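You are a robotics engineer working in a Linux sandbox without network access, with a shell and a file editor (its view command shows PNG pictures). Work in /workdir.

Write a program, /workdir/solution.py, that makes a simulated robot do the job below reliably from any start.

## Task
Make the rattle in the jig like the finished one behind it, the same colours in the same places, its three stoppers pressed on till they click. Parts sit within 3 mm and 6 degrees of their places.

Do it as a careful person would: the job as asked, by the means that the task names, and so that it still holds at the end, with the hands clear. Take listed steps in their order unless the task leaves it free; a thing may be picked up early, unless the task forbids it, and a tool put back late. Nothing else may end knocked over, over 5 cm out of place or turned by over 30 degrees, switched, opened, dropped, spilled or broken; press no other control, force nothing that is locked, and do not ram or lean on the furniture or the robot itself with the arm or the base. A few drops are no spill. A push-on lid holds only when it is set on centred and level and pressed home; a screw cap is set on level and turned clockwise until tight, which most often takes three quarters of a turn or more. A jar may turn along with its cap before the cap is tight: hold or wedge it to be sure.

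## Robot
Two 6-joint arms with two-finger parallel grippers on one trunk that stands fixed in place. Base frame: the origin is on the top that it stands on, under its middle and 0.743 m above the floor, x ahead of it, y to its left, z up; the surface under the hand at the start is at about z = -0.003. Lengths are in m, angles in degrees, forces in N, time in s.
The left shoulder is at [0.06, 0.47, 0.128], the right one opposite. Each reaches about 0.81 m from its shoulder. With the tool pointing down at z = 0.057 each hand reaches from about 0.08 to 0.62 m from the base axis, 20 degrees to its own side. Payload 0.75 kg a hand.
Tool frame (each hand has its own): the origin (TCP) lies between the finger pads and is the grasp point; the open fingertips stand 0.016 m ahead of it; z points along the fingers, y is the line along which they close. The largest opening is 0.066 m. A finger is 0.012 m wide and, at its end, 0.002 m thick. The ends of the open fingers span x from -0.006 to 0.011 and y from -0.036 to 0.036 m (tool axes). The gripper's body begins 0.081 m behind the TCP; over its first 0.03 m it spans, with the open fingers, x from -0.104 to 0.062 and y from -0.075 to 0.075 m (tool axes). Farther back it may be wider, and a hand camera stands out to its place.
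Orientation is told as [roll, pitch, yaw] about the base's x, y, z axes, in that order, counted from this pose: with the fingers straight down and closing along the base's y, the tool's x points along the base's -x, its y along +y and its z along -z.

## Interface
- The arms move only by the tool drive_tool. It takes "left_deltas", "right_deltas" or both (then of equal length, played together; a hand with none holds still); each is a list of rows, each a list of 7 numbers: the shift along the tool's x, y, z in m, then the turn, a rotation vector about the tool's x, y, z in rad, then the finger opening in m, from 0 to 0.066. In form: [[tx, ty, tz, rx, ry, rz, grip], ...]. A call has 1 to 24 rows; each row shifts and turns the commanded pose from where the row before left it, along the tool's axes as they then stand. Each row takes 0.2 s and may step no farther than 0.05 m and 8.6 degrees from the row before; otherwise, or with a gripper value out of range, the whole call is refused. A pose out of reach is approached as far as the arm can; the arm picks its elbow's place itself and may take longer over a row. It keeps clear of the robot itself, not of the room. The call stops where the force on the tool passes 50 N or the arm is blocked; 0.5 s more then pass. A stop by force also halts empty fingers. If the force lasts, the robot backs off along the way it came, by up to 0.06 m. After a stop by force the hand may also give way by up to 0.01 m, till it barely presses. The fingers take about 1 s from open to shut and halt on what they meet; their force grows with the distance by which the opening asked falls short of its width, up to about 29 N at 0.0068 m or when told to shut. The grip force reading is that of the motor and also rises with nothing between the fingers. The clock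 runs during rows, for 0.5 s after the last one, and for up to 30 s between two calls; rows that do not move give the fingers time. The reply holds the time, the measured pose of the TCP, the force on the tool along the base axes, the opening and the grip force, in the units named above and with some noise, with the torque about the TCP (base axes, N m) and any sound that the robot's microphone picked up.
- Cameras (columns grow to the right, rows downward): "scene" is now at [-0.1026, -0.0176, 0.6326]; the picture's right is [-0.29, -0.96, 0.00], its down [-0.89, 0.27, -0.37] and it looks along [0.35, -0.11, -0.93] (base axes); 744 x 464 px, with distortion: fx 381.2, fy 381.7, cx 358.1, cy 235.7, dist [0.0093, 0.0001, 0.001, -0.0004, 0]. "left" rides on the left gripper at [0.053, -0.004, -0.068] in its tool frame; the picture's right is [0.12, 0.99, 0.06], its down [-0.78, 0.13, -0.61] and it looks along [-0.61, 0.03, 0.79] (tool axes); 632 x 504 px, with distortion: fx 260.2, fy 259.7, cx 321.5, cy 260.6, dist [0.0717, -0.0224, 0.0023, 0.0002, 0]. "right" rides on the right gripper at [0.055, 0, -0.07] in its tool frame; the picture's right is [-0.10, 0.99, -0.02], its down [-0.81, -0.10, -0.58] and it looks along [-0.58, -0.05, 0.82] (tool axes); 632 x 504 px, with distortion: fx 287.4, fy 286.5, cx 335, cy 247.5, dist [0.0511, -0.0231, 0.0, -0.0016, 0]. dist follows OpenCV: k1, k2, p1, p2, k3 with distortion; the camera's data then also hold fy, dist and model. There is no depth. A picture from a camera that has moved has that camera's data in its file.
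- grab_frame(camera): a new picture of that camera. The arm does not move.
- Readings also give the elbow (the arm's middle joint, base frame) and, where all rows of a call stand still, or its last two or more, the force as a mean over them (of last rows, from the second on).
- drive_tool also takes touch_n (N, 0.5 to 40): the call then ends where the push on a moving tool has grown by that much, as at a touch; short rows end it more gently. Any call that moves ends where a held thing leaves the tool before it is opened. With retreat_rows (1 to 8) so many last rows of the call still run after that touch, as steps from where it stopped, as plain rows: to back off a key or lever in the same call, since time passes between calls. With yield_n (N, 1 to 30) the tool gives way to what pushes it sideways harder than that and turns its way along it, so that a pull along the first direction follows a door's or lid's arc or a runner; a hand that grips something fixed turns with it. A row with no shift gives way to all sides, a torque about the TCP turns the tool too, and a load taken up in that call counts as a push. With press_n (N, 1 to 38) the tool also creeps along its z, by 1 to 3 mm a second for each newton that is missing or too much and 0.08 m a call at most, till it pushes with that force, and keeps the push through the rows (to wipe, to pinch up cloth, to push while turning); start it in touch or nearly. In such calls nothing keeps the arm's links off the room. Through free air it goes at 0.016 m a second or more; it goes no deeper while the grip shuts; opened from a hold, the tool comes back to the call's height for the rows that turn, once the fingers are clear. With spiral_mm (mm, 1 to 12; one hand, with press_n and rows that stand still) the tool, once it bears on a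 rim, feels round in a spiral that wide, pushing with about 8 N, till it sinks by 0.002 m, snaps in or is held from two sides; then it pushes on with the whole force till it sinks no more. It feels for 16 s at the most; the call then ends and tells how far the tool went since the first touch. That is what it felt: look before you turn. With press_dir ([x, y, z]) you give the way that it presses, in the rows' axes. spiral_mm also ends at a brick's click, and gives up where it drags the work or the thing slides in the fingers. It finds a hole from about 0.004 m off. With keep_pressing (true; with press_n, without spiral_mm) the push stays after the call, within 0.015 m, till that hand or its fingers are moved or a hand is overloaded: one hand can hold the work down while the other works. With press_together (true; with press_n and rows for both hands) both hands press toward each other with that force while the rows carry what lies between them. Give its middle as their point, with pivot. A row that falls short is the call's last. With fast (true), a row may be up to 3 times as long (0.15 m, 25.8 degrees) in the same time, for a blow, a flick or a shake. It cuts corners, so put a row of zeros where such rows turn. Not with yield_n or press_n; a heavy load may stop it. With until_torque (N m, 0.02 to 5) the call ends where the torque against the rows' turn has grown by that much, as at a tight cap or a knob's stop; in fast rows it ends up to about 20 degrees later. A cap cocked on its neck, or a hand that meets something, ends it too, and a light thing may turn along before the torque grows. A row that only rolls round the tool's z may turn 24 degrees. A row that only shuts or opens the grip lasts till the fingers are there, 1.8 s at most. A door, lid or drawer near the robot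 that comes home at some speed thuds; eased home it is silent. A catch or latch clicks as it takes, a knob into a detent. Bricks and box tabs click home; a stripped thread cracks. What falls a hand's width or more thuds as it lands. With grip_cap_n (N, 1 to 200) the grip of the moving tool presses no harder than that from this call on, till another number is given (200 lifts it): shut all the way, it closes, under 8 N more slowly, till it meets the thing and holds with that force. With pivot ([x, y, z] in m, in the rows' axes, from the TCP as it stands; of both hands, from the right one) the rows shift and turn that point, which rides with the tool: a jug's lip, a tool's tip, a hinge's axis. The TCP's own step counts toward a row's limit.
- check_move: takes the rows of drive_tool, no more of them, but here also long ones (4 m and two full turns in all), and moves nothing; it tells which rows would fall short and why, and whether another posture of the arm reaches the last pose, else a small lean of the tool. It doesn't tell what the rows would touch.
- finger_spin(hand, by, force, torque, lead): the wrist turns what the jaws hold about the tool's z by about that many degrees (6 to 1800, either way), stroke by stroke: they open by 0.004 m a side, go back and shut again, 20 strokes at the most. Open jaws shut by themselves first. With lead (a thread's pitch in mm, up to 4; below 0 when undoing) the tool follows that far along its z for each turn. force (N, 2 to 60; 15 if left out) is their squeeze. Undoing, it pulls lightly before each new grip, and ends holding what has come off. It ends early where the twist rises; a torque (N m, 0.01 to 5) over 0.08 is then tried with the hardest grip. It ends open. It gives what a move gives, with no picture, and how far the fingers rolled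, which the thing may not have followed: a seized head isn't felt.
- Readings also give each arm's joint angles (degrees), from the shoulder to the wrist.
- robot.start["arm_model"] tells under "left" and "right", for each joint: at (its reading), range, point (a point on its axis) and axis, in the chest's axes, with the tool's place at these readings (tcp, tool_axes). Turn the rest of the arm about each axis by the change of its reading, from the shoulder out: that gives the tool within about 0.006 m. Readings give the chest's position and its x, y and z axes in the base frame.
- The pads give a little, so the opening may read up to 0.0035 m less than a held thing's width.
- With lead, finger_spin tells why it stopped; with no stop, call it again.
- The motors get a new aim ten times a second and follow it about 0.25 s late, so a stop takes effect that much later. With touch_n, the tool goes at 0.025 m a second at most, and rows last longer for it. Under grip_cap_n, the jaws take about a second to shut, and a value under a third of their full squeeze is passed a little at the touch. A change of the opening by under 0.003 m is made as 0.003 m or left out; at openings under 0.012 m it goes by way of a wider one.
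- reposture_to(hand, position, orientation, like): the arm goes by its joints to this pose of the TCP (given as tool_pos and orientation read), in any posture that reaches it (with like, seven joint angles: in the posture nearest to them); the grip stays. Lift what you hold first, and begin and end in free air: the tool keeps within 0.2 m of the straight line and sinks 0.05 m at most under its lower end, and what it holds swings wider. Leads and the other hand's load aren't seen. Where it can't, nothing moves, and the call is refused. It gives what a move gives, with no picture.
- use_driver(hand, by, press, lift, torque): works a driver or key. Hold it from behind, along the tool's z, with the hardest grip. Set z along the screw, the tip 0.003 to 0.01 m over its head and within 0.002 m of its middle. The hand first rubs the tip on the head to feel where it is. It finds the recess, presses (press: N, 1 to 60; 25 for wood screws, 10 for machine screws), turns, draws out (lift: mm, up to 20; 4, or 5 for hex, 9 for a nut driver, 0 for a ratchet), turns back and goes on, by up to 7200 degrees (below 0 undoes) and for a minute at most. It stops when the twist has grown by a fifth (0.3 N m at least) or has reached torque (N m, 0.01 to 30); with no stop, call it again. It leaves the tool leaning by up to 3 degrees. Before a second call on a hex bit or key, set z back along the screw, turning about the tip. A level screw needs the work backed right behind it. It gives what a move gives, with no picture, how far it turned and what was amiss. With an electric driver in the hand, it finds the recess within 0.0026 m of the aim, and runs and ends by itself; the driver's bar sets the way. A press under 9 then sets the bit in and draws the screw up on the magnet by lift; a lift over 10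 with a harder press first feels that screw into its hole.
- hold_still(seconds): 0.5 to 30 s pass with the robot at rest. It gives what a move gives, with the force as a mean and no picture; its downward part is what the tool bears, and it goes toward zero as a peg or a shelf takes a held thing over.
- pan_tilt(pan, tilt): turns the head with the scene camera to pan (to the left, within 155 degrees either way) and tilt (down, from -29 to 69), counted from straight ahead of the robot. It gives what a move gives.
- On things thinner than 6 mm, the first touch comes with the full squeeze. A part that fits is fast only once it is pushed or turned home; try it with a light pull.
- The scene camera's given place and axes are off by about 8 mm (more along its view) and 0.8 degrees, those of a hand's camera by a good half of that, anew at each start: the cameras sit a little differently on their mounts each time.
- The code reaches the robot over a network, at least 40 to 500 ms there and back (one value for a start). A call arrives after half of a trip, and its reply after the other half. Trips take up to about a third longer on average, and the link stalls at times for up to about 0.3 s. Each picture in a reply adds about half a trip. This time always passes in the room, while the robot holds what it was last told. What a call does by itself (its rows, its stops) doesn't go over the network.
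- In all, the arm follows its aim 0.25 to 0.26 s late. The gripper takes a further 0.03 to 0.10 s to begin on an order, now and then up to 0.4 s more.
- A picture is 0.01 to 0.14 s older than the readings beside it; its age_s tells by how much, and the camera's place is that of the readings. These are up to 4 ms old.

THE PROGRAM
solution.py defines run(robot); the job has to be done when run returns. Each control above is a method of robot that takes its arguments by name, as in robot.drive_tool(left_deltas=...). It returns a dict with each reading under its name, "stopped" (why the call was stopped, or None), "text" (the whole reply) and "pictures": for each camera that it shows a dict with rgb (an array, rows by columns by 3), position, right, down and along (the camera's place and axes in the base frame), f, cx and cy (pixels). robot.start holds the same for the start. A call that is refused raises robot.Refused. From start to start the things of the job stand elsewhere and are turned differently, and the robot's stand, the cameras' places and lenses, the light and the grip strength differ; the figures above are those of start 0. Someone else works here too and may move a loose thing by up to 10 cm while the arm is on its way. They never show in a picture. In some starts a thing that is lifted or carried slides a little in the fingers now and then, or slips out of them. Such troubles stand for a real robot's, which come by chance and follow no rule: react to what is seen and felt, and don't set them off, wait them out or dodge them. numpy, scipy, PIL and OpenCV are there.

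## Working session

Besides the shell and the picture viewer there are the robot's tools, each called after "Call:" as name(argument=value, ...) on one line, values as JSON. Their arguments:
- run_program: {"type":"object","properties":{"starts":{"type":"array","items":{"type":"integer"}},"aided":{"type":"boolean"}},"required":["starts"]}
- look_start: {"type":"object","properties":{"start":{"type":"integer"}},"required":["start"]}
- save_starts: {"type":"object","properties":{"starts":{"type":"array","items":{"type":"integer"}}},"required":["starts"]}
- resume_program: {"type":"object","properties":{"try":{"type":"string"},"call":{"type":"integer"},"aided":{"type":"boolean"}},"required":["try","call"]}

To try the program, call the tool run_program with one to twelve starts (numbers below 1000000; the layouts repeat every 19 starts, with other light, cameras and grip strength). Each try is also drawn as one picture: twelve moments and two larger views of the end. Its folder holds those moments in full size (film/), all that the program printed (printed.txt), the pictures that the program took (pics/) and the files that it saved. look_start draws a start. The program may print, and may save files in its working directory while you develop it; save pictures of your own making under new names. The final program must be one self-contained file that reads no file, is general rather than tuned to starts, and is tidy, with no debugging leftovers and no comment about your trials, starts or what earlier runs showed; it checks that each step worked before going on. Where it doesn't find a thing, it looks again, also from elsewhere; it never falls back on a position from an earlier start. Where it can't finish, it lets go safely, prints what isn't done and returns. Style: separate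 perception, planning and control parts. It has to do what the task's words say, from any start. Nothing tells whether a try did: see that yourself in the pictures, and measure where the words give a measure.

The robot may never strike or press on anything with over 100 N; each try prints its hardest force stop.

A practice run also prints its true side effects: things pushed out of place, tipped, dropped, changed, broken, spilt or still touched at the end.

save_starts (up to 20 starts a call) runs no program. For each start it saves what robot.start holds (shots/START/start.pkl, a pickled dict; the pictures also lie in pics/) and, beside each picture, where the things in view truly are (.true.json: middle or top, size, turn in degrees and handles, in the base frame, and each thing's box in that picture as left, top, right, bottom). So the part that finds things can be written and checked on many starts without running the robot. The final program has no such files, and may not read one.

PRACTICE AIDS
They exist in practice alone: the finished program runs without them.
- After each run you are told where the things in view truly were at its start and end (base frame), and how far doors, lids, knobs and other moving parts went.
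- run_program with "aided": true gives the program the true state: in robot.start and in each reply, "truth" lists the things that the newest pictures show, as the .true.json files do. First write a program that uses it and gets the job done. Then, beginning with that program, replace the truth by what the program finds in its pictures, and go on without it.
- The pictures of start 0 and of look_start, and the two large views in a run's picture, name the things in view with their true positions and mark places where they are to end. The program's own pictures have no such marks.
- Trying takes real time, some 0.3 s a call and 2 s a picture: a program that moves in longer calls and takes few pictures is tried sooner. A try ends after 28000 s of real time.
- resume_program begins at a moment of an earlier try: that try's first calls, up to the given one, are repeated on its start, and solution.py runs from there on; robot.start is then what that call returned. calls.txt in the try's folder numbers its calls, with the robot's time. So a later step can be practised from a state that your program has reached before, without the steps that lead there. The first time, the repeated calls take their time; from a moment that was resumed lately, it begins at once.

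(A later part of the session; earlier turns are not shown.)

```bash
cd /workdir && cat src/34_parts.py src/36_bench.py
```

```text
# ======================================================================================
# Perception: the parts
# ======================================================================================


def likeness(colour, colours):
    """How much like a thing of this colour pixels look: about 1 more on it than beside it."""
    red, green = np.moveaxis(chroma(colours), -1, 0)
    blue = np.maximum(-2 * (red + green) - 0.4, 0)
    if "sunlit" in colour:  # half bleached and half in the shade, it is known by its edges alone
        return np.zeros_like(blue)
    if colour == "white":
        return 0.7 * np.log(colours.min(-1) + 12) - 0.8 * np.maximum(red + green, 0)
    if colour in ("black", "shaded white"):
        return -0.7 * np.log(colours.max(-1) + 12) - 0.7 * blue
    bleached = np.clip((colours[..., :2].min(-1) - 195) / 80, 0, 0.4)
    level = {"red": 3 * (red - 0.7 * abs(green) - 0.04), "green": 4 * np.minimum(-red, green),
             "yellow": 2.5 * (green - 2 * abs(red)) + 0.2 + bleached, "blue": blue,
             "orange": 3.5 * np.minimum(red, 2 * green - red + 0.15) + 0.5, "wood": 4 * warmth(colours)}[colour]
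    return np.maximum(level, 0)


def beyond_wood(level):
    """What is left of a likeness to orange when that of bare wood is taken off."""
    return np.maximum(level - 0.85, 0)


def likeness_picture(view, colour):
    if colour not in view.cache:
        view.cache[colour] = likeness(colour, cv2.GaussianBlur(view.rgb, (0, 0), 1.0))
    return view.cache[colour]


def best_places(scores, points, apart):
    peaks = (scores > 0.08) & (scores == cv2.dilate(scores, np.ones((2 * apart + 1,) * 2)))
    return sorted(zip(scores[peaks], points[peaks]), key=lambda spot: -spot[0])


def find_spots(view, colour, plane, half):
    """The places on a level plane that stand out like a part of this colour, the best first."""
    if colour == "sunlit orange":
        return find_rims(view, plane, half)
    step = 2 * MM
    points = apply(plane, plane_grid(*half, step))
    pixels = view.project(points)
    level = view.sample(pixels, likeness_picture(view, colour))
    radius = shape_of(colour).radius / step
    if colour == "orange":
        level = beyond_wood(level)
    elif colour == "white":  # the dark hole is filled in
        level = cv2.morphologyEx(level, cv2.MORPH_CLOSE, cv2.getStructuringElement(cv2.MORPH_ELLIPSE, (5, 5)))
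    smooth = cv2.GaussianBlur(level, (0, 0), 0.8)
    rings = (circle(size, count=12)[:, :2] for size in (0.5 * radius, radius + 3.5))
    within, around = (np.sort([shift_image(smooth, way, order=0, mode="nearest") for way in ring], 0) for ring in rings)
    return best_places((within[:9].mean(0) - around[7:11].mean(0)) * view.shows(pixels), points, round(1.3 * radius))


def find_rims(view, plane, half):
    """The places on a level plane at which two round edges show like those of a stopper, the best first."""
    points = apply(plane, plane_grid(*half, MM))
    scores = view.shows(view.project(points)).astype(np.float32)
    for radius, height in STOPPER_RIMS:
        image = tones(view.sample(view.project(points + UP * height)))
        inner, outer = (np.array([cv2.getRectSubPix(image, image.shape[1::-1], tuple(way[:2] + np.divide(half, MM)))
                                  for way in circle(radius / MM + side, count=16)]) for side in (-0.8, 1.0))
        scores *= np.sqrt(np.minimum(length(inner - outer), 0.4).mean(0))
    return best_places(scores, points, 10)


def loop_in_picture(view, pose, loop):
    """The pixels of a closed loop given in a thing's frame, and its outward normals."""
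    pixels = view.project(apply(pose, loop))
    normals = unit((np.roll(pixels, 1, 0) - np.roll(pixels, -1, 0))[:, ::-1] * [-1, 1])
    return pixels, normals * np.sign(((pixels - pixels.mean(0)) * normals).sum())


def top_shown(view, pose):
    """How squarely a thing's top faces the camera: from 1 to -1."""
    return unit(apply(invert(pose), view.pose[:3, 3]))[2]


def outline_of(view, shape, pose):
    return silhouette(shape.points, apply(invert(pose), view.pose[:3, 3]), 64 if shape.radius < 0.02 else 150)


def outline_contrast(view, thing, offsets=np.zeros((1, 1, 2))):
    """How much more like a thing it looks just inside its outline than outside, for each shift of it."""
    pixels, normals = loop_in_picture(view, thing.pose, outline_of(view, thing.shape, thing.pose))
    if "sunlit" in thing.colour:
        step = length(np.subtract(*(tones(view.sample(pixels + offsets + way * normals)) for way in (-1.5, 1.5))))
    else:
        level = likeness_picture(view, thing.colour)
        step = np.subtract(*(view.sample(pixels + offsets + way * normals, level) for way in (-3, 3)))
    shown = view.shows(pixels + offsets)
    return (np.clip(step, -0.5, 0.5) * shown).sum(1) / np.maximum(shown.sum(1), 0.6 * len(pixels))


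def fit_thing(view, thing, turns, shifts, search):
    """Fit a thing to a view: the thing in its new pose, scored by the share of its outline that is met.

    turns and shifts tell by how much it may have moved, about and along the base's axes; search is
    how far away it is looked for. Blur and glare swell an outline, so that is fitted as well.
    """
    shape = thing.shape

    def posed(values):
        return frame(turn(*values[:3]) @ thing.pose[:3, :3], thing.centre + values[3:6])

    def edges(pixels, normals, reach):
        return find_edges(view, pixels, normals, reach, lambda colours: likeness(thing.colour, colours), 0.4)

    def measure(values, reach):
        loops = [(outline_of(view, shape, posed(values)), edges, 0.5 if shape.ring else 1.0, 1)]
        if shape.ring and top_shown(view, posed(values)) > 0.35:
            loops.append((circle(shape.ring, shape.half, 32), functools.partial(find_ridges, view), 2.0, 0))
        if thing.colour == "sunlit orange" and top_shown(view, posed(values)) > 0.5:
            loops.append((circle(*STOPPER_RIMS[0], 32), edges, 1.0, 0))
        tried, matches = 0, []
        for points, finder, weight, swelling in loops:
            pixels, normals = loop_in_picture(view, posed(values), points)
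            found, strength = finder(pixels + swelling * values[6] * normals, normals, reach)
            sought = view.shows(pixels) & np.isfinite(strength)
            used = sought & (strength > 0.07)
            tried += sought.sum()
            if used.sum() < 0.2 * sought.sum() - 2:  # without its ring, a bottle top is not top side up
                return 0, None
            matches.append((points[used], found[used], weight * normals[used], np.full(used.sum(), weight * swelling)))
        points, found, normals, swelling = (np.concatenate(column) for column in zip(*matches))
        return tried, lambda v: ((view.project(apply(posed(v), points)) - found) * normals).sum(1) + swelling * v[6]

    if apply(invert(view.pose), thing.centre)[2] < 0.03:
        return Thing(thing.colour, thing.pose)
    span = search * view.focal[0] / length(thing.centre - view.pose[:3, 3])
    offsets = plane_grid(span, span, 2)[..., :2].reshape(-1, 1, 2)
    scores = outline_contrast(view, thing, offsets) * (1 - 0.15 * length(offsets[:, 0]) / (span + 2))
    outline = outline_of(view, shape, thing.pose)
    expected = view.project(apply(thing.pose, outline))
    target, weights = expected + offsets[scores.argmax()], view.shows(expected)[:, None] / 3
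    start = np.r_[np.zeros(6), 0.8 * (thing.colour == "white")]
    covariance = np.diag(np.r_[turns * np.ones(3), shifts * np.ones(3), 0.7] ** 2)
    covariance[3:6, 3:6] += thing.spread
    rough, _ = solve(lambda v: ((view.project(apply(posed(v), outline)) - target) * weights).ravel(),
                     start, start, covariance, 100.0)
    fit = fit_outline(measure, rough, start, covariance, (4, 3, 2) if "sunlit" in thing.colour else (7, 5, 3, 3))
    return Thing(thing.colour, posed(fit.values), fit.matched / max(fit.tried, 30), fit.covariance[3:6, 3:6])


def refit(view, part, turns, shifts, search, needed=0.5):
    """A known part fitted anew, where it is expected or a little way off, or None."""
    best = Thing(part.colour, part.pose)
    for look, span in itertools.product([part.colour] + ["shaded white"] * (part.colour == "white"), (search, 0)):
        found = fit_thing(view, replace(part, colour=look), turns, shifts, span)
        if found.score > best.score and outline_contrast(view, found)[0] > 0.04:
            best = found
        if best.score > 0.85:
            break
    else:
        found = fit_thing(view, replace(part, colour=f"sunlit {part.colour}"), turns, shifts, 0)
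        best = max(best, replace(found, score=found.score - 0.15), key=lambda thing: thing.score)
    return replace(best, colour=part.colour) if best.score > needed else None


def inner_pixels(view, part):
    pixels = view.project(apply(part.pose, outline_of(view, part.shape, part.pose)))
    return np.vstack([pixels + share * (pixels.mean(0) - pixels) for share in (0.15, 0.35, 0.55)])


def mere_ring(view, bead):
    """Whether what was fitted as a bead is only the ring on a bottle top, with that top's colour inside it."""
    colours = view.sample(inner_pixels(view, bead))
    return np.median(length(chroma(colours)) - likeness("blue", colours)) > 0.18


def holed(view, part):
    """Whether a dark hole shows in a part's top."""
    rings = (apply(part.pose, circle(share * part.shape.radius, part.shape.half)) for share in (0.15, 0.55))
    middle, around = (brightness(view.sample(view.project(ring))) for ring in rings)
    return np.percentile(middle, 20) < np.median(around) - 0.25


def recognised(view, part):
    """How surely a fitted outline is a part of its colour: up to 1, or 0 if too doubtful."""
    inside, upright = inner_pixels(view, part), abs(part.axis[2]) > 0.98
    sureness = (part.score + outline_contrast(view, part)[0]) / 1.5
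    needed = 0.77 if not upright else 0.62 if part.shape is BEAD or "sunlit" in part.colour else 0.7
    if sureness < needed or view.shows(inside).mean() < 0.6:
        return 0
    if part.shape is CAP:
        return sureness * (abs(top_shown(view, part.pose)) > 0.35)
    hue = np.median(warmth(view.sample(inside[view.shows(inside)])))
    bluer_than_table = hue < np.percentile(warmth(view.rgb[::4, ::4]), 15) - 0.05
    return sureness * {"blue": bluer_than_table, "black": hue < 0.2 and not bluer_than_table,
                       "white": abs(hue) < 0.14 and (holed(view, part) or not upright),
                       "orange": hue > 0.3, "sunlit orange": hue > 0.04 and not holed(view, part)}[part.colour]


def locate_part(view, colour, point, scale, fallen):
    """The part that stands or lies near a point, or None. Only one that may have fallen is tried upside down."""
    def fitted(rotation, turns):
        search = 2 * MM if "sunlit" in colour else 7 * MM
        return fit_thing(view, Thing(colour, frame(rotation * scale, point)), np.radians(turns), 10 * MM, search)

    best = fitted(np.eye(3), 1.5)
    if best.score < 0.9 and "sunlit" not in colour:
        tilt, turns = (18, 6) if SHAPES[colour] is CAP else (90, [1.5, 1.5, 25])
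        others = [(fitted(turn(z=angle * DEG) @ turn(y=tilt * DEG), turns), 0.08) for angle in range(0, 360, 40)]
        if fallen and SHAPES[colour] is not BEAD:
            others.append((fitted(turn(y=np.pi), 1.5), 0.16 if SHAPES[colour].ring else 0.08))
        other, handicap = max(others, key=lambda entry: entry[0].score - entry[1])
        best = other if other.score > max(best.score + handicap, 0.7) else best
    best.score = recognised(view, best) * (abs(best.centre - point)[2] < 25 * MM)
    return best if best.score else None
# ======================================================================================
# Perception: the map of the table
# ======================================================================================

SEEN_ONCE, SEEN_TWICE, JUST_HANDLED = 1, 2, 4  # added to the score of a part on the map


def name_colours(samples):
    """The colours of the parts on each pin, by samples of them; the kit has two tops and one bead of each colour."""
    def hue(place):
        tints = chroma(samples[place])
        return wrap(heading(length(tints) @ tints) - 70 * DEG)

    def paleness(pin):
        return np.percentile(samples[pin, 1], 40, 0).min() / np.median(samples[pin, 3], 0).max()

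    tops = sorted(itertools.product(range(3), (0, 2)), key=hue)
    *dark, white = sorted(range(3), key=paleness)
    black, blue = sorted(dark, key=lambda pin: -np.median(warmth(samples[pin, 1])))
    names = dict(zip(tops + [(white, 1), (black, 1), (blue, 1)],
                     ("red", "red", "yellow", "yellow", "green", "green", "white", "black", "blue")))
    return tuple(tuple(names.get((pin, layer), "orange") for layer in range(4)) for pin in range(3))


class Bench:
    """What is known of the things on the table."""

    def __init__(self, calibration):
        self.calibration = calibration
        self.stand_from_jig = None
        self.boards = []
        self.parts = []  # the loose ones, and spots that may be some
        self.missing = None  # the colour of a part that is not where it should be

    @property
    def ground(self):
        """The jig's frame without its scale."""
        jig = self.calibration.jig()
        return frame(jig[:3, :3] / self.calibration.scale, jig[:3, 3])

    @property
    def stand(self):
        return self.ground @ self.stand_from_jig

    @property
    def rest(self):
        """The frame of the place on the handle where a bottle top changes hands."""
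        return self.calibration.jig() @ self.calibration.stick() @ frame(origin=REST)

    def find_stand(self, view):
        """Look behind the jig for the row of three stoppers on the finished rattle."""
        known = self.stand_from_jig is not None
        around = self.stand_from_jig if known else frame(origin=[0, 0.25, 0])
        shifts = plane_grid(*(0.03, 0.04) if known else (0.1, 0.07), 2 * MM)
        blur = 1.0 if view.name == "scene" else 5.0
        level = cv2.GaussianBlur(beyond_wood(likeness_picture(view, "orange")), (0, 0), blur)

        def orange(pin, aside):
            point = apply(around @ ON_STAND @ seat(pin, 3), [aside, 0, 0])
            return view.sample(view.project(apply(self.ground, point + shifts)), level)

        scores = np.cbrt(np.prod([np.maximum(orange(pin, 0) - (orange(pin, 0.025) + orange(pin, -0.025)) / 2, 0)
                                  for pin in range(3)], 0))
        if scores.max() > 0.15:
            self.stand_from_jig = shifted(around, shifts.reshape(-1, 3)[scores.argmax()])
        return scores.max() > 0.15

    def read_pattern(self, view):
        """The finished rattle's colours, pin by pin from the bottom up, or None."""
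        samples = {}
        for pin in range(3):
            guess = Thing("orange", self.stand @ ON_STAND @ seat(pin, 3))
            stopper = fit_thing(view, guess, 0.5 * DEG, 4 * MM, 10 * MM)
            front = heading(apply(invert(stopper.pose), view.pose[:3, 3])) + np.linspace(-1.1, 1.1, 21)
            for layer, height in enumerate(SEATS - SEATS[3] - [0, 3 * MM, 0, 0]):
                points = [turn(z=angle) @ [0.95 * LAYERS[layer].radius, 0, height] for angle in front]
                pixels = view.project(apply(stopper.pose, points))
                if stopper.score < 0.5 or view.shows(pixels).mean() < 0.6:
                    return None
                samples[pin, layer] = view.sample(pixels[view.shows(pixels)])
        return name_colours(samples)

    def open_table(self, view):
        """A copy of a view in which the stand above its foot, the robot's feet and the mounted parts are hidden."""
        feet = ROBOT[:5] + np.array([[1, 1, 0], [-1, -1, 0]]) * 9 * MM
        stand = np.maximum(STAND, [-np.inf, -np.inf, 30 * MM])
        bodies = [apply(self.stand, corners(box)) for box in stand] + [corners(box) for box in feet]
        return view.without(bodies + stack_bodies(self.calibration.jig(), self.calibration.filled), 1)

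    def find_boards(self, view):
        jig = self.calibration.jig()
        view, self.boards = self.open_table(view).without([apply(jig, corners(PLATE))], 0), []
        for _ in range(2):
            score, pose = match_from_above(view, BOARD[None], [1], jig, 0.55, np.arange(0, 180, 4) * DEG)
            if score > 0.65:
                board = fit_thing(view, Thing("wood", pose), [1e-4, 1e-4, 3 * DEG], [0.01, 0.01, 1e-4], 4 * MM)
                self.boards.append(board)
                view.hide(board.points, 0)
        return len(self.boards) == 2

    def spot_parts(self, view):
        """Take the likeliest spots of each colour in a head camera's view for the loose parts."""
        view = self.open_table(view)
        plane = frame(origin=[0.2, 0, self.calibration.table + 14 * MM])
        self.parts = [Thing(colour, frame(np.eye(3) * self.calibration.scale, point), min(score, 1.0))
                      for colour in COLOURS for score, point in find_spots(view, colour, plane, (0.45, 0.68))[:4]]

    def examine(self, views, point):
        """Bring the map up to date around a point by two views from near by; gives the parts seen in both."""
        views = [self.open_table(view) for view in views]
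        for number, board in enumerate(self.boards):
            if length(board.centre - point) < 0.16:
                found = fit_thing(views[0], board, [1e-4, 1e-4, 3 * DEG], [0.01, 0.01, 2 * MM], 20 * MM)
                found.pose[2, 3] = self.calibration.table
                self.boards[number] = found if found.score > 0.6 else board
        plane = frame(origin=[*point[:2], self.calibration.table + 14 * MM])
        seen = []
        for look, (first, second) in itertools.product([*COLOURS, "sunlit orange"], (views, views[::-1])):
            colour = look.split()[-1]
            for score, spot in find_spots(first, look, plane, (0.15, 0.15))[:4]:
                known = [part.score for part in seen
                         if part.colour == colour and length((part.centre - spot)[:2]) < 12 * MM]
                if max(known, default=0) > SEEN_TWICE + 0.88 * (look == colour) or score < 0.12:
                    continue
                part = locate_part(first, look, spot, self.calibration.scale, colour == self.missing)
                if part is not None:
                    again = fit_thing(second, part, np.radians([1.5, 1.5, 10]), 0.7 * MM, 12 * MM)
                    sureness = recognised(second, again)
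                    again.score, part.score = SEEN_TWICE + (part.score + sureness) / 2, SEEN_ONCE + part.score
                    seen.append(replace(again if sureness else part, colour=colour))
        unseen = [part for part in self.parts if length(part.centre - point) > 0.1 or not any(
            view.shows(view.project(part.centre + circle(part.radius + 5 * MM))).all() for view in views)]
        self.parts = []
        for part in sorted(seen, key=lambda part: -part.score) + unseen:
            if all(length(part.centre - other.centre) > 13 * MM for other in self.parts):
                self.parts.append(part)
        return [part for part in self.parts if part in seen and part.score > SEEN_TWICE]

    def obstacles(self, spare=None):
        """All that stands on the table, but for one part, as rows of x, y, yaw, half sizes, rounding and top.

        A doubtful spot on the jig is taken for a piece of the jig.
        """
        def block(pose, box):
            middle, half = apply(pose, box.mean(0)), length(pose[:3, 0]) * (box[1] - box[0]) / 2
            return [*middle[:2], heading(pose[:, 0]), *half[:2], 0, middle[2] + half[2]]

        def post(point, radius, height):
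            return [*point[:2], 0, 0, 0, radius, point[2] + height]

        jig = self.calibration.jig()
        rows = [block(np.eye(4), box) for box in ROBOT] + [block(jig, box) for box in JIG_BOXES]
        rows += [post(arm.shoulder, 0.075, 0.17) for arm in self.calibration.kinematics.values()]
        rows += [block(self.stand, box) for box in (*STAND, BEYOND_STAND)]
        rows += [post(body.mean(0), np.ptp(body[:, 0]) / 2, np.ptp(body[:, 2]) / 2)
                 for body in stack_bodies(jig, self.calibration.filled)]
        for board in self.boards:
            rows += [block(board.pose, BOARD)] + [post(peg, 2 * MM, 6 * MM) for peg in apply(board.pose, BOARD_PEGS)]
        rows += [post(part.centre, part.radius, part.half) for part in self.parts if part is not spare
                 and (part.score > SEEN_TWICE or (abs(apply(invert(jig), part.centre)) > PLATE[1])[:2].any())]
        return np.array(rows)
```

```bash
cd /workdir && cat src/40_planning.py
```

```text
# ======================================================================================
# Planning
# ======================================================================================

TIP = (TIP_FRONT + TIP_BACK) / 2
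PAD = TIP - 4.5 * MM * UP  # where the middle of a held part lies in the tool's frame
FINGER_POINTS = np.array([[x, y, 16 - up] for up in (0, 3, 6, 9, 13, 18, 24, 32, 42)
                          for x in np.linspace(-3 - 0.16 * up, 8 + 0.27 * up, 4) for y in (0, 2 + 0.27 * up)]) * MM
PALM_POINTS = np.vstack([[[x, y, -81] for x in np.linspace(-104, 62, 7) for y in np.linspace(-75, 75, 7)],
                         corners(np.array([[35, -30, -130], [80, 30, -66]])),
                         circle(60, -150, 8), circle(60, -220, 8)]) * MM
DRAG = 0.025  # half the stroke that turns a bottle top over
HEAD_POSES = ((0.0, 60.0), (-30.0, 66.0), (30.0, 66.0), (0.0, 50.0))  # pan and tilt in degrees
SWERVES = np.radians(sorted(np.arange(-180, 180, 7.5), key=abs))
PITCHES = np.radians([0, -8, 8, -15, 15, -22, 22, -28, 28, -34, 34, -40, 40, 45])


def hand_pose(point, yaw, pitch=0.0, own=PAD):
    """The tool facing along yaw, its fingers swung forward by pitch, with its own point at a point."""
    rotation = turn(z=yaw) @ turn(y=-pitch) @ FINGERS_DOWN
    return frame(rotation, point - rotation @ own)


def backed_off(pose, rise):
    """The tool drawn back along its fingers till it is so much higher."""
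    return shifted(pose, pose[:3, 2] * rise / pose[2, 2])


def facing(pose):
    return heading(pose[:, 1]) - 90 * DEG


def level_distances(points, obstacles):
    """The distance of each point from each obstacle as seen from above; negative inside."""
    x, y, yaw, half_x, half_y, rounding, _ = obstacles.T
    offset = (points[:, :1] - x + 1j * (points[:, 1:2] - y)) * np.exp(-1j * yaw)
    along, across = abs(offset.real) - half_x, abs(offset.imag) - half_y
    return np.hypot(np.maximum(along, 0), np.maximum(across, 0)) + np.minimum(np.maximum(along, across), 0) - rounding


@dataclass
class Grasp:
    pose: np.ndarray
    opening: float
    cost: float
    pinch: bool  # the fingertips cannot get under the rim of a bottle top
    rough: bool  # it only serves to get the part out of a tight place


class Planner:
    """Chooses poses and paths that the arms can reach and that keep clear of the things."""

    def __init__(self, bench):
        self.bench, self.calibration = bench, bench.calibration

    def shoulder(self, side):
        return self.calibration.kinematics[side].shoulder

    def bearing(self, side, point):
        return heading(point - self.shoulder(side))

    def outward(self, side, point, angle):
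        """The rotation that swings the fingers away from the shoulder."""
        return turn(*angle * np.cross(turn(z=self.bearing(side, point))[:, 0], UP))

    def reaches(self, side, pose, rise=0.0):
        kinematics, offsets = self.calibration.kinematics[side], self.calibration.offsets(side)
        wrist = apply(pose, -kinematics.links[2] * UP)
        return (length((wrist - kinematics.shoulder)[:2]) > 0.13
                and abs(wrap(facing(pose) - self.bearing(side, wrist))) < 155 * DEG
                and all(kinematics.slack(kinematics.inverse(shifted(pose, UP * up)) - offsets) > 0
                        for up in {0.0, rise}))

    def gaps(self, pose, opening, obstacles):
        """The room around each point of the hand, less a margin that grows away from the fingertips."""
        finger = np.vstack([FINGER_POINTS, KNUCKLE]) + [0, opening / 2, 0]
        own = np.vstack([finger, finger * [1, -1, 1], PALM_POINTS])
        points = apply(pose, own)
        room = np.maximum(level_distances(points, obstacles), points[:, 2:] - obstacles[:, 6]).min(1)
        return np.minimum(room, points[:, 2] - self.calibration.table) - 0.08 * (TIP_Z - own[:, 2])

    def free(self, side, pose):
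        return self.reaches(side, pose, 0.02) and self.gaps(pose, MAX_OPENING, self.bench.obstacles()).min() > 15 * MM

    def swing(self, side, start, goal, tuck):
        """A path around the shoulder, drawn in by tuck half way."""
        shoulder = self.shoulder(side) * [1, 1, 0]
        ends, leans = [], []
        for pose in (start, goal):
            radius, bearing = length((pose[:3, 3] - shoulder)[:2]), self.bearing(side, pose[:3, 3])
            ends.append([radius, pose[2, 3], bearing, bearing + wrap(facing(pose) - bearing)])
            leans.append(frame(turn(z=-facing(pose)) @ pose[:3, :3]))
        steps = abs(np.subtract(*ends)) / [0.035, 0.035, 4 * DEG, 7.5 * DEG]
        path = []
        for share in np.linspace(0, 1, int(steps.max() + tuck / 0.03) + 3):
            radius, height, bearing, yaw = np.average(ends, 0, [1 - share, share])
            point = shoulder + turn(z=bearing) @ [radius - tuck * np.sin(np.pi * share), 0, height]
            path.append(frame(turn(z=yaw) @ blend(*leans, share)[:3, :3], point))
        return path

    def hop(self, side, start, goal, opening):
        """The lowest clear path that rises, swings across, pauses and comes down on the goal, or None."""
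        obstacles = self.bench.obstacles()

        def clear(pose):
            return self.reaches(side, pose) and all(
                self.gaps(shifted(pose, -20 * MM * UP), width, obstacles).min() > 0
                and self.gaps(pose, width, obstacles)[:len(FINGER_POINTS)].min() > 20 * MM for width in (0.0, opening))

        for height, tuck in itertools.product(self.calibration.table + np.arange(0.06, 0.27, 0.015), (0, 0.06, 0.14)):
            first, last = (shifted(pose, UP * max(height - pose[2, 3], 0)) for pose in (start, goal))
            path = self.swing(side, first, last, tuck)
            if all(clear(pose) for pose in path[:0:-1]):
                return path + [last, last, goal]
        return None

    def drawn_in(self, side, bearing, radius=0.2):
        return hand_pose(self.shoulder(side) + turn(z=bearing) @ [radius, 0, 0.1], bearing)

    def route(self, side, start, goal, opening):
        """A clear path, if need be by way of poses near the shoulder, or None."""
        hubs = [self.drawn_in(side, self.bearing(side, pose[:3, 3])) for pose in (start, goal)]
        for stops in ([], hubs[:1], hubs[1:], hubs):
            legs = [self.hop(side, *ends, opening) for ends in zip([start, *stops], [*stops, goal])]
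            if all(legs):
                return sum(legs, [])
        return None

    def parkings(self, side):
        inward = -np.sign(self.shoulder(side)[1])
        poses = (self.drawn_in(side, inward * bearing) for bearing in np.radians([0, 15, -15, 30, -30, 45, 60, 75, 90]))
        return (pose for pose in poses if self.free(side, pose))

    def viewpoints(self, side, point, yaw, height, behind, aside):
        """Poses with the camera so high over a point, and so far behind and beside it, facing about along yaw."""
        camera = self.calibration.brackets[side][:3, 3]
        choices = itertools.product(np.arange(-180, 180, 15) * DEG, np.arange(-16, 50, 8) * DEG, (0, 0.03, 0.07))
        for swerve, lean, rise in sorted(choices, key=lambda c: abs(c[0]) + 3 * abs(c[1]) + 20 * c[2]):
            leaning = self.outward(side, point, lean) @ turn(z=yaw + swerve)
            sight, rotation = leaning @ [behind, aside, -height - rise], leaning @ FINGERS_DOWN
            pose = frame(rotation, point + sight * (height + rise) / min(sight[2], -0.01) - rotation @ camera)
            if self.free(side, pose):
                yield pose

    def threading_side(self):
        middle = apply(self.calibration.jig(), [PIN_X[1], 0, 0])
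        return min(SIDES, key=lambda side: length(middle - self.shoulder(side)))

    def on_rest(self, point):
        return (abs(apply(invert(self.bench.rest), point) - 3 * MM * UP) < [0.02, 0.012, 0.008]).all()

    def side_for(self, point, now=None):
        """The arm that takes a part at a point: the threading one if it reaches it."""
        side = self.threading_side()
        reach = {name: length((point - self.shoulder(name))[:2]) - 0.02 * (name == now) for name in SIDES}
        near = reach[side] < (0.58 if now in (None, side) else 0.55)
        return side if near or self.on_rest(point) else min(reach, key=reach.get)

    def grip_point(self, part):
        """A part's middle; on the handle the fingers must close about the handle's middle."""
        if not self.on_rest(part.centre):
            return part.centre
        return apply(self.bench.rest, apply(invert(self.bench.rest), part.centre) * [1, 0, 1])

    def grasps(self, side, part, yaw_now, rough):
        """The ways to take a part, the best first: across its axis and top toward the palm, unless rough."""
        point, obstacles, grasps = self.grip_point(part), self.bench.obstacles(part), []
        bearing, sunk = self.bearing(side, point), max(self.calibration.table - part.points[:, 2].min(), 0)
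        depths = [(min(4.5 * MM, 0.56 * part.half), False)]
        if part.shape is CAP and part.axis[2] > 0:
            depths = [(6.5 * MM, False), (part.half, True)]
        if rough:  # what seems to overlap the part must in truth be a little farther off
            overlaps = part.radius - level_distances(part.centre[None], obstacles)[0]
            obstacles[:, 5] -= np.clip(overlaps, 0, 8 * MM) * (obstacles[:, 6] > part.centre[2])
            depths = depths if part.shape is CAP else [(3 * MM, False), (-1 * MM, False)]
        ahead = heading(part.axis) if abs(part.axis[2]) < 0.98 else heading(self.bench.rest[:, 0])
        for yaw, pitch, (depth, pinch) in itertools.product(ahead + SWERVES, PITCHES, depths):
            pose = hand_pose(point, yaw, pitch, TIP - depth * UP)
            _, across, along = part.axis @ pose[:3, :3]
            if (abs(across) > 0.1 and not rough) or not self.reaches(side, pose, 0.06):
                continue
            tilt = np.arccos(np.clip(abs(along) if part.shape is BEAD else -along, -1, 1))
            askew = np.sin(2 * np.arcsin(min(abs(across), 1)))
            awkward = 6 * askew - depth / MM if rough else 8 * tilt + tilt ** 4
            tested = shifted(pose, UP * (0 if depth > 6 * MM else 3 * MM + sunk))
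            shut = self.gaps(tested, 2 * part.radius, obstacles)
            for slack in (14 * MM, 8 * MM):
                gaps = np.minimum(shut, self.gaps(tested, 2 * part.radius + slack, obstacles))
                cost = (np.exp(-gaps / (2.5 * MM)).sum() / 3 - 60 * slack + awkward + 100 * pinch
                        + 0.1 * abs(wrap(yaw - bearing)) + 0.3 * abs(wrap(yaw - yaw_now)))
                opening = 2 * (part.radius + length(point - part.centre)) + slack
                grasps += [Grasp(pose, opening, cost, pinch, rough)] * int(gaps.min() > 0)
        return sorted(grasps, key=lambda grasp: grasp.cost)

    def carries(self, side, held, point, yaw, lean, room=0.0):
        """Tool poses that hold a part with its foot at a point, facing about along yaw.

        The part is as upright as the hand's reach and the things around allow, and leans by no more
        than is given; one that is held by its ends stays as it is. The hand keeps so much room on all sides.
        """
        righting = turn_vector(turn_between(FINGERS_DOWN @ held.axis, UP)) * (abs(held.axis[1]) < 0.5)
        obstacles = self.bench.obstacles() + [0, 0, 0, 0, 0, room, 0]
        for angle, swerve in sorted(itertools.product(np.linspace(0, lean, int(lean / (3.5 * DEG)) + 2), SWERVES),
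                                    key=lambda choice: 15 * choice[0] + 3 * choice[0] ** 4 + abs(choice[1])):
            eased = turn(*unit(righting) * max(length(righting) - angle, 0))
            for rotation in (turn(z=yaw + swerve) @ eased,
                             self.outward(side, point, min(angle, 30 * DEG)) @ turn(z=yaw + swerve) @ turn(*righting)):
                pose = frame(rotation @ FINGERS_DOWN, point) @ frame(origin=-held.centre)
                pose = shifted(pose, UP * max(point[2] - apply(pose, held.points)[:, 2].min(),
                                              self.calibration.table - apply(pose, BLADE)[:, 2].min()))
                if self.reaches(side, pose, 0.025) and all(
                        self.gaps(shifted(pose, UP * 2 * MM), 2 * held.radius + slack, obstacles).min() > 0
                        for slack in (0, 12 * MM)):
                    yield pose
                    break

    def sweep(self, shape):
        """Places to look at all over the table, those near where such parts are kept first."""
        points = plane_grid(0.52, 0.26, 0.13, 14 * MM).reshape(-1, 3)
        return apply(self.bench.ground, points[np.argsort(length(points - [-0.3 if shape is CAP else 0.3, 0, 0]))])

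    def free_spots(self, side):
        """A few bare places on the table within easy reach of this arm and of the threading one, the best first."""
        points = (plane_grid(0.3, 0.6, 0.02) + [0.25, 0, self.calibration.table]).reshape(-1, 3)
        obstacles = self.bench.obstacles()
        room = level_distances(points, obstacles)
        reach = np.max([length((points - self.shoulder(name))[:, :2]) for name in (side, self.threading_side())], 0)
        away = length(points - self.bench.ground[:3, 3])
        merit = np.minimum(room - np.clip(obstacles[:, 6], 0, 0.08), 0.07).min(1) - 0.1 * abs(reach - 0.38) - 0.1 * away
        usable = (room.min(1) > 0.03) & (reach > 0.22) & (reach < 0.55) & (away < 0.35)
        return points[usable][np.argsort(-merit[usable])][:18:3]

    def on_table(self, side, held):
        """Tool poses that stand a part on a free spot."""
        for lean, spot in itertools.product((30 * DEG, 130 * DEG), self.free_spots(side)):
            yield from self.carries(side, held, spot, self.bearing(side, spot), lean)

    def on_edge(self, side, held):
        """Tool poses in which the edge of an upturned bottle top would reach well under a free spot."""
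        for spot in self.free_spots(side):
            yaw = self.bearing(side, spot) + 90 * DEG
            yield from self.carries(side, held, spot - 11 * MM * UP, yaw, 125 * DEG, DRAG)
```

```bash
cd /workdir && cat src/50_control.py; cat dev/dbg.py; cat dev/ed.py
```

```text
# ======================================================================================
# Control
# ======================================================================================


class Mishap(Exception):
    """A step did not work out; it may be tried again."""


class NoWay(Mishap):
    """The arm cannot get to a place."""


def read_pose(reply, side):
    rotation = Rotation.from_euler("xyz", reply[f"{side}_orientation"], degrees=True).as_matrix()
    return frame(rotation @ FINGERS_DOWN, reply[f"{side}_tool_pos"])


class Arm:
    """Moves one hand to true poses, allowing for the joints' offsets and their friction."""

    PLAY = np.radians([0.12, 0.27, 0.32, 0.1, 0.14, 0.1])  # how far a moving joint trails its command
    PLAY_BY_REACH = np.radians([0, 1.55, 0, 0, 0, 0])
    STIFFNESS = np.array([100, 290, 250, 80, 50, 10])  # N m per radian
    HARDEST_PUSH = 43.0

    def __init__(self, robot, side, calibration):
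        self.robot, self.side, self.calibration = robot, side, calibration
        self.kinematics = calibration.kinematics[side]
        self.reply = robot.start
        self.command = read_pose(self.reply, side)
        self.width = min(self.opening, MAX_OPENING)
        self.lag = np.zeros(6)
        self.closed = self.clicked = False

    @property
    def opening(self):
        return self.reply[f"{self.side}_opening"]

    @property
    def gripping(self):
        return self.opening > self.width + 2 * MM

    @property
    def push(self):
        return self.reply[f"{self.side}_ft_force"][2]

    @property
    def joints(self):
        return self.kinematics.inverse(read_pose(self.reply, self.side))

    @property
    def pose(self):
        return self.kinematics.forward(self.joints + self.calibration.offsets(self.side))

    def anchor(self):
        """Make the present pose the commanded one, so that it is known where the rows count from."""
        position, orientation, joints = (self.reply[f"{self.side}_{name}"]
                                         for name in ("tool_pos", "orientation", "joint angles"))
        with contextlib.suppress(self.robot.Refused):
            reply = self.robot.reposture_to(hand=self.side, position=position, orientation=orientation, like=joints)
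            self.command, self.lag, self.reply = read_pose(self.reply, self.side), np.zeros(6), reply

    def drive(self, commands, **options):
        """Send commanded poses as rows, cut into steps that the robot accepts."""
        poses = [self.command]
        for command in commands:
            step = invert(poses[-1]) @ command
            count = int(max(length(step[:3, 3]) / 0.048, length(turn_vector(step[:3, :3])) / (8.4 * DEG))) + 1
            poses += [blend(poses[-1], command, (k + 1) / count) for k in range(count)]
        steps = [invert(before) @ after for before, after in zip(poses, poses[1:])]
        rows = [np.r_[step[:3, 3], turn_vector(step[:3, :3]), self.width].tolist() for step in steps]
        self.command = poses[-1]
        for first in range(0, len(rows), 24):
            self.reply = self.robot.drive_tool(**{f"{self.side}_deltas": rows[first:first + 24]}, **options)
            self.clicked |= any(sound in str(self.reply.get("heard")) for sound in ("snap", "click"))
            trouble = self.reply["stopped"] or next((key for key in self.reply if "out of reach" in key), None)
            if trouble:
                self.command, self.lag = read_pose(self.reply, self.side), np.zeros(6)
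                raise (Mishap if self.reply["stopped"] else NoWay)(trouble)

    def follow(self, path):
        """Pass through true poses; each joint's command leads it by its play."""
        joints = self.joints
        bias = np.clip(wrap(self.kinematics.inverse(self.command) - joints - self.lag), -4 * DEG, 4 * DEG)
        commands = []
        for pose in path:
            target = self.kinematics.inverse(pose) - self.calibration.offsets(self.side)
            play = self.PLAY + self.PLAY_BY_REACH * length((pose[:3, 3] - self.kinematics.shoulder)[:2])
            self.lag = np.clip(self.lag + 8 * (target - joints), -play, play)
            commands.append(self.kinematics.forward(self.kinematics.confined(target + bias + self.lag)))
            joints = target
        self.drive(commands)

    def glide(self, goal, step=8 * MM):
        """Go straight to a pose in steps of the given length."""
        start = self.pose
        count = int(length((goal - start)[:3, 3]) / step) + 1
        self.follow([blend(start, goal, (k + 1) / count) for k in range(count)])

    def settle(self, goal, sideways=0.8 * MM, upward=1.0 * MM):
        """Correct the pose till the fingertips are where the goal has them; the wrist does the last bit."""
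        for _ in range(8):
            pose = self.pose
            miss = apply(goal, PAD) - apply(pose, PAD)
            if miss[2] < 0 and self.push > 15:
                break
            if abs(miss[2]) > upward or length(miss[:2]) > max(3 * MM, sideways):
                self.follow([goal])
            elif length(miss[:2]) > sideways:
                wrist = apply(pose, -self.kinematics.links[2] * UP)
                lever = apply(pose, PAD) - wrist
                self.follow([frame(turn_between(lever, lever + miss * [1, 1, 0]), wrist) @ shifted(pose, -wrist)])
            else:
                break

    def set_width(self, width, squeeze=200):
        """Move the fingers and wait till they are there or have met something."""
        self.closed = width < self.opening
        self.width = float(np.clip(width, 0, MAX_OPENING))
        for _ in range(6):
            before = self.opening
            self.drive([self.command] * 3, grip_cap_n=squeeze)
            if min(abs(self.opening - before), abs(self.opening - self.width)) < 1 * MM:
                break

    def rise(self, height=0.03):
        self.glide(shifted(self.pose, UP * height))

    def press(self):
        """Push straight down, ever harder, till there is a click or the push is as hard as it may be.

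        Each joint is wound up by the torque that the push asks of it, so that the fingertips do not drag.
        """
        start, joints = self.kinematics.inverse(self.command), self.kinematics.inverse(self.pose)
        levers = np.array([(apply(self.pose, TIP) - apply(self.kinematics.forward(joints + step), TIP))[2] / 1e-5
                           for step in 1e-5 * np.eye(6)])
        for force in np.arange(4, 64, 4):
            if self.clicked or self.push > self.HARDEST_PUSH:
                break
            self.drive([self.kinematics.forward(start + force * levers / self.STIFFNESS)])
        self.drive([blend(self.command, self.kinematics.forward(start), share) for share in (0.25, 0.5, 0.75, 1.0)])

    def look(self):
        """A new view of the hand's camera, with the fingers hidden."""
        view = View(self.side, self.robot.grab_frame(camera=self.side)["pictures"][self.side])
        view.opening = self.opening
        self.calibration.place(view)
        return view.without(finger_bodies(view))
# ---------------------------------------------------------------- debug hooks (never in the final file)
import pickle, time, traceback, copy, sys
np.set_printoptions(linewidth=220, suppress=True, precision=1)
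_ERR = []; _LOG = []; _REC = []; _N = [0]; _TRUTH = {}
def log(*a): _LOG.append(' '.join(str(x) for x in a))
def _short(a):
    if isinstance(a, Thing): return f'<{a.colour} {a.centre*1e3} ax{a.axis*57.3} q{a.score:.2f}>'
    if isinstance(a, Grasp): return f'<grasp {_short(a.pose)} w{a.opening*1e3:.0f} c{a.cost:.1f}>'
    if isinstance(a, View): return f'view{a.n}'
    if isinstance(a, np.ndarray) and a.shape == (4, 4): return f'{a[:3,3]*1e3}y{facing(a)*57.3:.0f}t{a[:2,2]*57.3}'
    if isinstance(a, np.ndarray): return str(a*1e3) if a.size < 7 else 'arr'
    if isinstance(a, float): return f'{a:.4g}'
    if isinstance(a, (list, tuple)): return '[' + ' '.join(_short(x) for x in a[:8]) + ']'
    return str(a)[:60] if isinstance(a, (str, int, bool, type(None), np.bool_)) else ''
class _Spy:
    def __init__(s, r): s.r = r; s.start = r.start; s.Refused = r.Refused
    def __getattr__(s, name):
        def call(**kw):
            _N[0] += 1
            rep = getattr(s.r, name)(**kw)
            known = ('left_', 'right_', 'chest', 'head', 'clock', 'stopped', 'text', 'pictures', 'truth', 'taken', 'left joints', 'right joints')
            extra = {k: v for k, v in rep.items() if not k.startswith(known)}
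            if name == 'drive_tool':
                for side in SIDES:
                    if side + '_deltas' in kw:
                        log(f'    #{_N[0]} t{rep["clock"]:.0f} {side[0]} n{len(kw[side+"_deltas"])}', np.array(rep[side+'_tool_pos'])*1e3, rep[side+'_orientation'], 'F', rep[side+'_ft_force'],
                            f'w{kw[side+"_deltas"][-1][6]*1e3:.1f}>{rep[side+"_opening"]*1e3:.1f}/{rep[side+"_finger_force"]}', {k: v for k, v in kw.items() if 'deltas' not in k} or '', rep['stopped'] or '', extra or '')
                if 'press_n' in kw: log('      TEXT', [l for l in rep['text'].split('\n') if not l.startswith(known)])
            elif extra: log('    extra', extra)
            for t in rep.get('truth') or []: _TRUTH.setdefault(_N[0], []).append(t)
            return rep
        return call
_vi = View.__init__
def _vinit(s, *a): _vi(s, *a); s.n = _N[0]
View.__init__ = _vinit
def _lite(v):
    if isinstance(v, list): return [_lite(x) for x in v]
    if not isinstance(v, View): return (v.colour, v.pose.copy(), v.score, v.spread) if isinstance(v, Thing) else v
    d = {k: x for k, x in v.__dict__.items() if k not in ('rgb', 'cache', 'hidden')}; d['hidden'] = cv2.imencode('.png', v.hidden)[1]; return d
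_DEPTH = []; _SNAP = []
def _plain(x):
    if isinstance(x, Thing): return ('THING', x.colour, x.pose.copy(), x.score, x.spread.copy())
    if isinstance(x, (list, tuple)): return type(x)(map(_plain, x))
    return copy.deepcopy(x)
def _unplain(x):
    if isinstance(x, tuple) and len(x) == 5 and isinstance(x[0], str) and x[0] == 'THING': return Thing(*x[1:])
    if isinstance(x, (list, tuple)): return type(x)(map(_unplain, x))
    return x
def _objs(j): return [j, j.calibration, j.bench, j.arms['left'], j.arms['right']]
def _snap(j, name, args):
    skip = ('robot', 'calibration', 'bench', 'planner', 'arms', 'arm', 'kinematics')
    _SNAP.append(dict(n=_N[0], name=name, args=_plain(args), side=j.arm.side, state=[{k: _plain(v) for k, v in o.__dict__.items() if k not in skip} for o in _objs(j)]))
def _restore(j, snap):
    for o, d in zip(_objs(j), snap['state']): o.__dict__.update({k: _unplain(v) for k, v in d.items()})
    j.arm = j.arms[snap['side']]; _N[0] = snap['n']
    args = list(_unplain(snap['args']))
    return [min(j.bench.parts, key=lambda p: length(p.centre - a.centre)) if isinstance(a, Thing) else a for a in args]
def _trace(owner, name, quiet_in=(), rec=False, enter=False):
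    f = owner[name] if isinstance(owner, dict) else getattr(owner, name, None)
    if f is None: return
    def g(*a, **k):
        quiet = any(q in _DEPTH for q in quiet_in)
        if enter and name in ('mount', 'pick', 'thread', 'set_down', 'press_home', 'recover', 'find', 'pass_on', 'finish', 'turn_over'): _snap(a[0], name, a[1:])
        if enter: log(' ' * len(_DEPTH) + f'>{name}', *map(_short, a))
        pre = copy.deepcopy({q: x for q, x in a[0].__dict__.items() if q != 'kinematics'}) if rec and isinstance(a[0], Calibration) else None
        args = [_lite(x) for x in a[pre is not None:]] if rec else None
        _DEPTH.append(name); t = time.process_time()
        try: r = f(*a, **k)
        except Exception as e:
            if not getattr(e, 'told', 0): log('!!', name, repr(e)); e.told = 1; _ERR.append(f'{_N[0]}{name}')
            raise
        finally: _DEPTH.pop()
        if rec and not quiet: _REC.append(dict(name=name, ctx=list(_DEPTH), args=args, pre=pre, out=_lite(r), q=_LASTFIT[0]))
        if name == 'check_held': log('      held', _short(a[0].held))
        if name == 'aim': log('      aim-pose', (r - a[0].arm.pose)[:3, 3] * 1e3)
        if not quiet and not (name == 'locate_part' and r is None) and (not enter or r is not None): log(' ' * len(_DEPTH) + f'{name}', *([] if enter else map(_short, a[:3 if name != 'fit_thing' else 2])), '->', _short(r), _LASTFIT[0] if rec else '', f'{time.process_time()-t:.1f}s')
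        return r
    if isinstance(owner, dict): owner[name] = g
    else: setattr(owner, name, g)
_LASTFIT = [None]; _fo = fit_outline
def fit_outline(*a):
    f = _fo(*a); _LASTFIT[0] = f'{f.matched}/{f.tried}' + (f' wob{f.values[35:44]*np.r_[[57.3]*3,[1e3]*5,57.3]} tab{f.values[32]*1e3:.1f} s{f.values[34]:.3f}' if len(f.values) > 40 else f' sw{f.values[6]:.2f}'); return f
_trace(globals(), 'fit_thing', ('locate_part',), True); _trace(globals(), 'locate_part', (), True)
for _n in ('learn_from_jig', 'learn_from_fingers'): _trace(Calibration, _n, (), True)
for _n in ('find_stand', 'read_pattern', 'find_boards'): _trace(Bench, _n)

for _n, _f in list(vars(Assembler).items()):
    if callable(_f) and _n not in ('__init__', 'work_with', 'assemble', 'park', 'insist', 'hand_view', 'follow_leads', 'straddle'): _trace(Assembler, _n, enter=True)
_af = Arm.follow
def _follow(s, path, *a, **k):
    r = _af(s, path, *a, **k); log('      miss', (s.pose - path[-1])[:3, 3] * 1e3, 'dq*10', (s.joints + s.calibration.offsets(s.side) - s.kinematics.inverse(path[-1])) * 573, 'lag', s.lag / s.PLAY); return r
Arm.follow = _follow
_st = Assembler.straddle
def _straddle(s, part, grasp):
    r = _st(s, part, grasp); log('      straddled', r.colour, (apply(invert(s.arm.pose), r.centre) - TIP) * 1e3, 'ax', r.axis @ s.arm.pose[:3, :3] * 57.3); return r
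Assembler.straddle = _straddle
_ai = Assembler.__init__; _JOB = []
def _ainit(s, r): _ai(s, r); _JOB.append(s)
Assembler.__init__ = _ainit
_run = run
def run(robot):
    try: _run(_Spy(robot))
    except BaseException: log(traceback.format_exc()); print(traceback.format_exc()[-90:])
    finally:
        open('log.txt', 'w').write('\n'.join(_LOG))
        print('calls', _N[0], 'cpu', round(time.process_time()), 'filled', _JOB[0].calibration.filled, *_ERR[:12])
        pickle.dump(dict(rec=_REC, snap=_SNAP, truth=_TRUTH, start={k: v for k, v in robot.start.items() if k != 'pictures'}), open('rec.pkl', 'wb'))
def sub(f,a,b):
    import glob
    p=glob.glob(f'/workdir/src/{f}*')[0]; s=open(p).read(); assert s.count(a)==1,(f,a,s.count(a)); open(p,'w').write(s.replace(a,b))
def between(f,a,b,new):
    """replace from the start of a up to the start of b (None: end of file)"""
    import glob
    p=glob.glob(f'/workdir/src/{f}*')[0]; s=open(p).read(); assert s.count(a)==1,(f,a,s.count(a)); i=s.index(a); j=len(s) if b is None else s.index(b,i+1); open(p,'w').write(s[:i]+new+s[j:])
```

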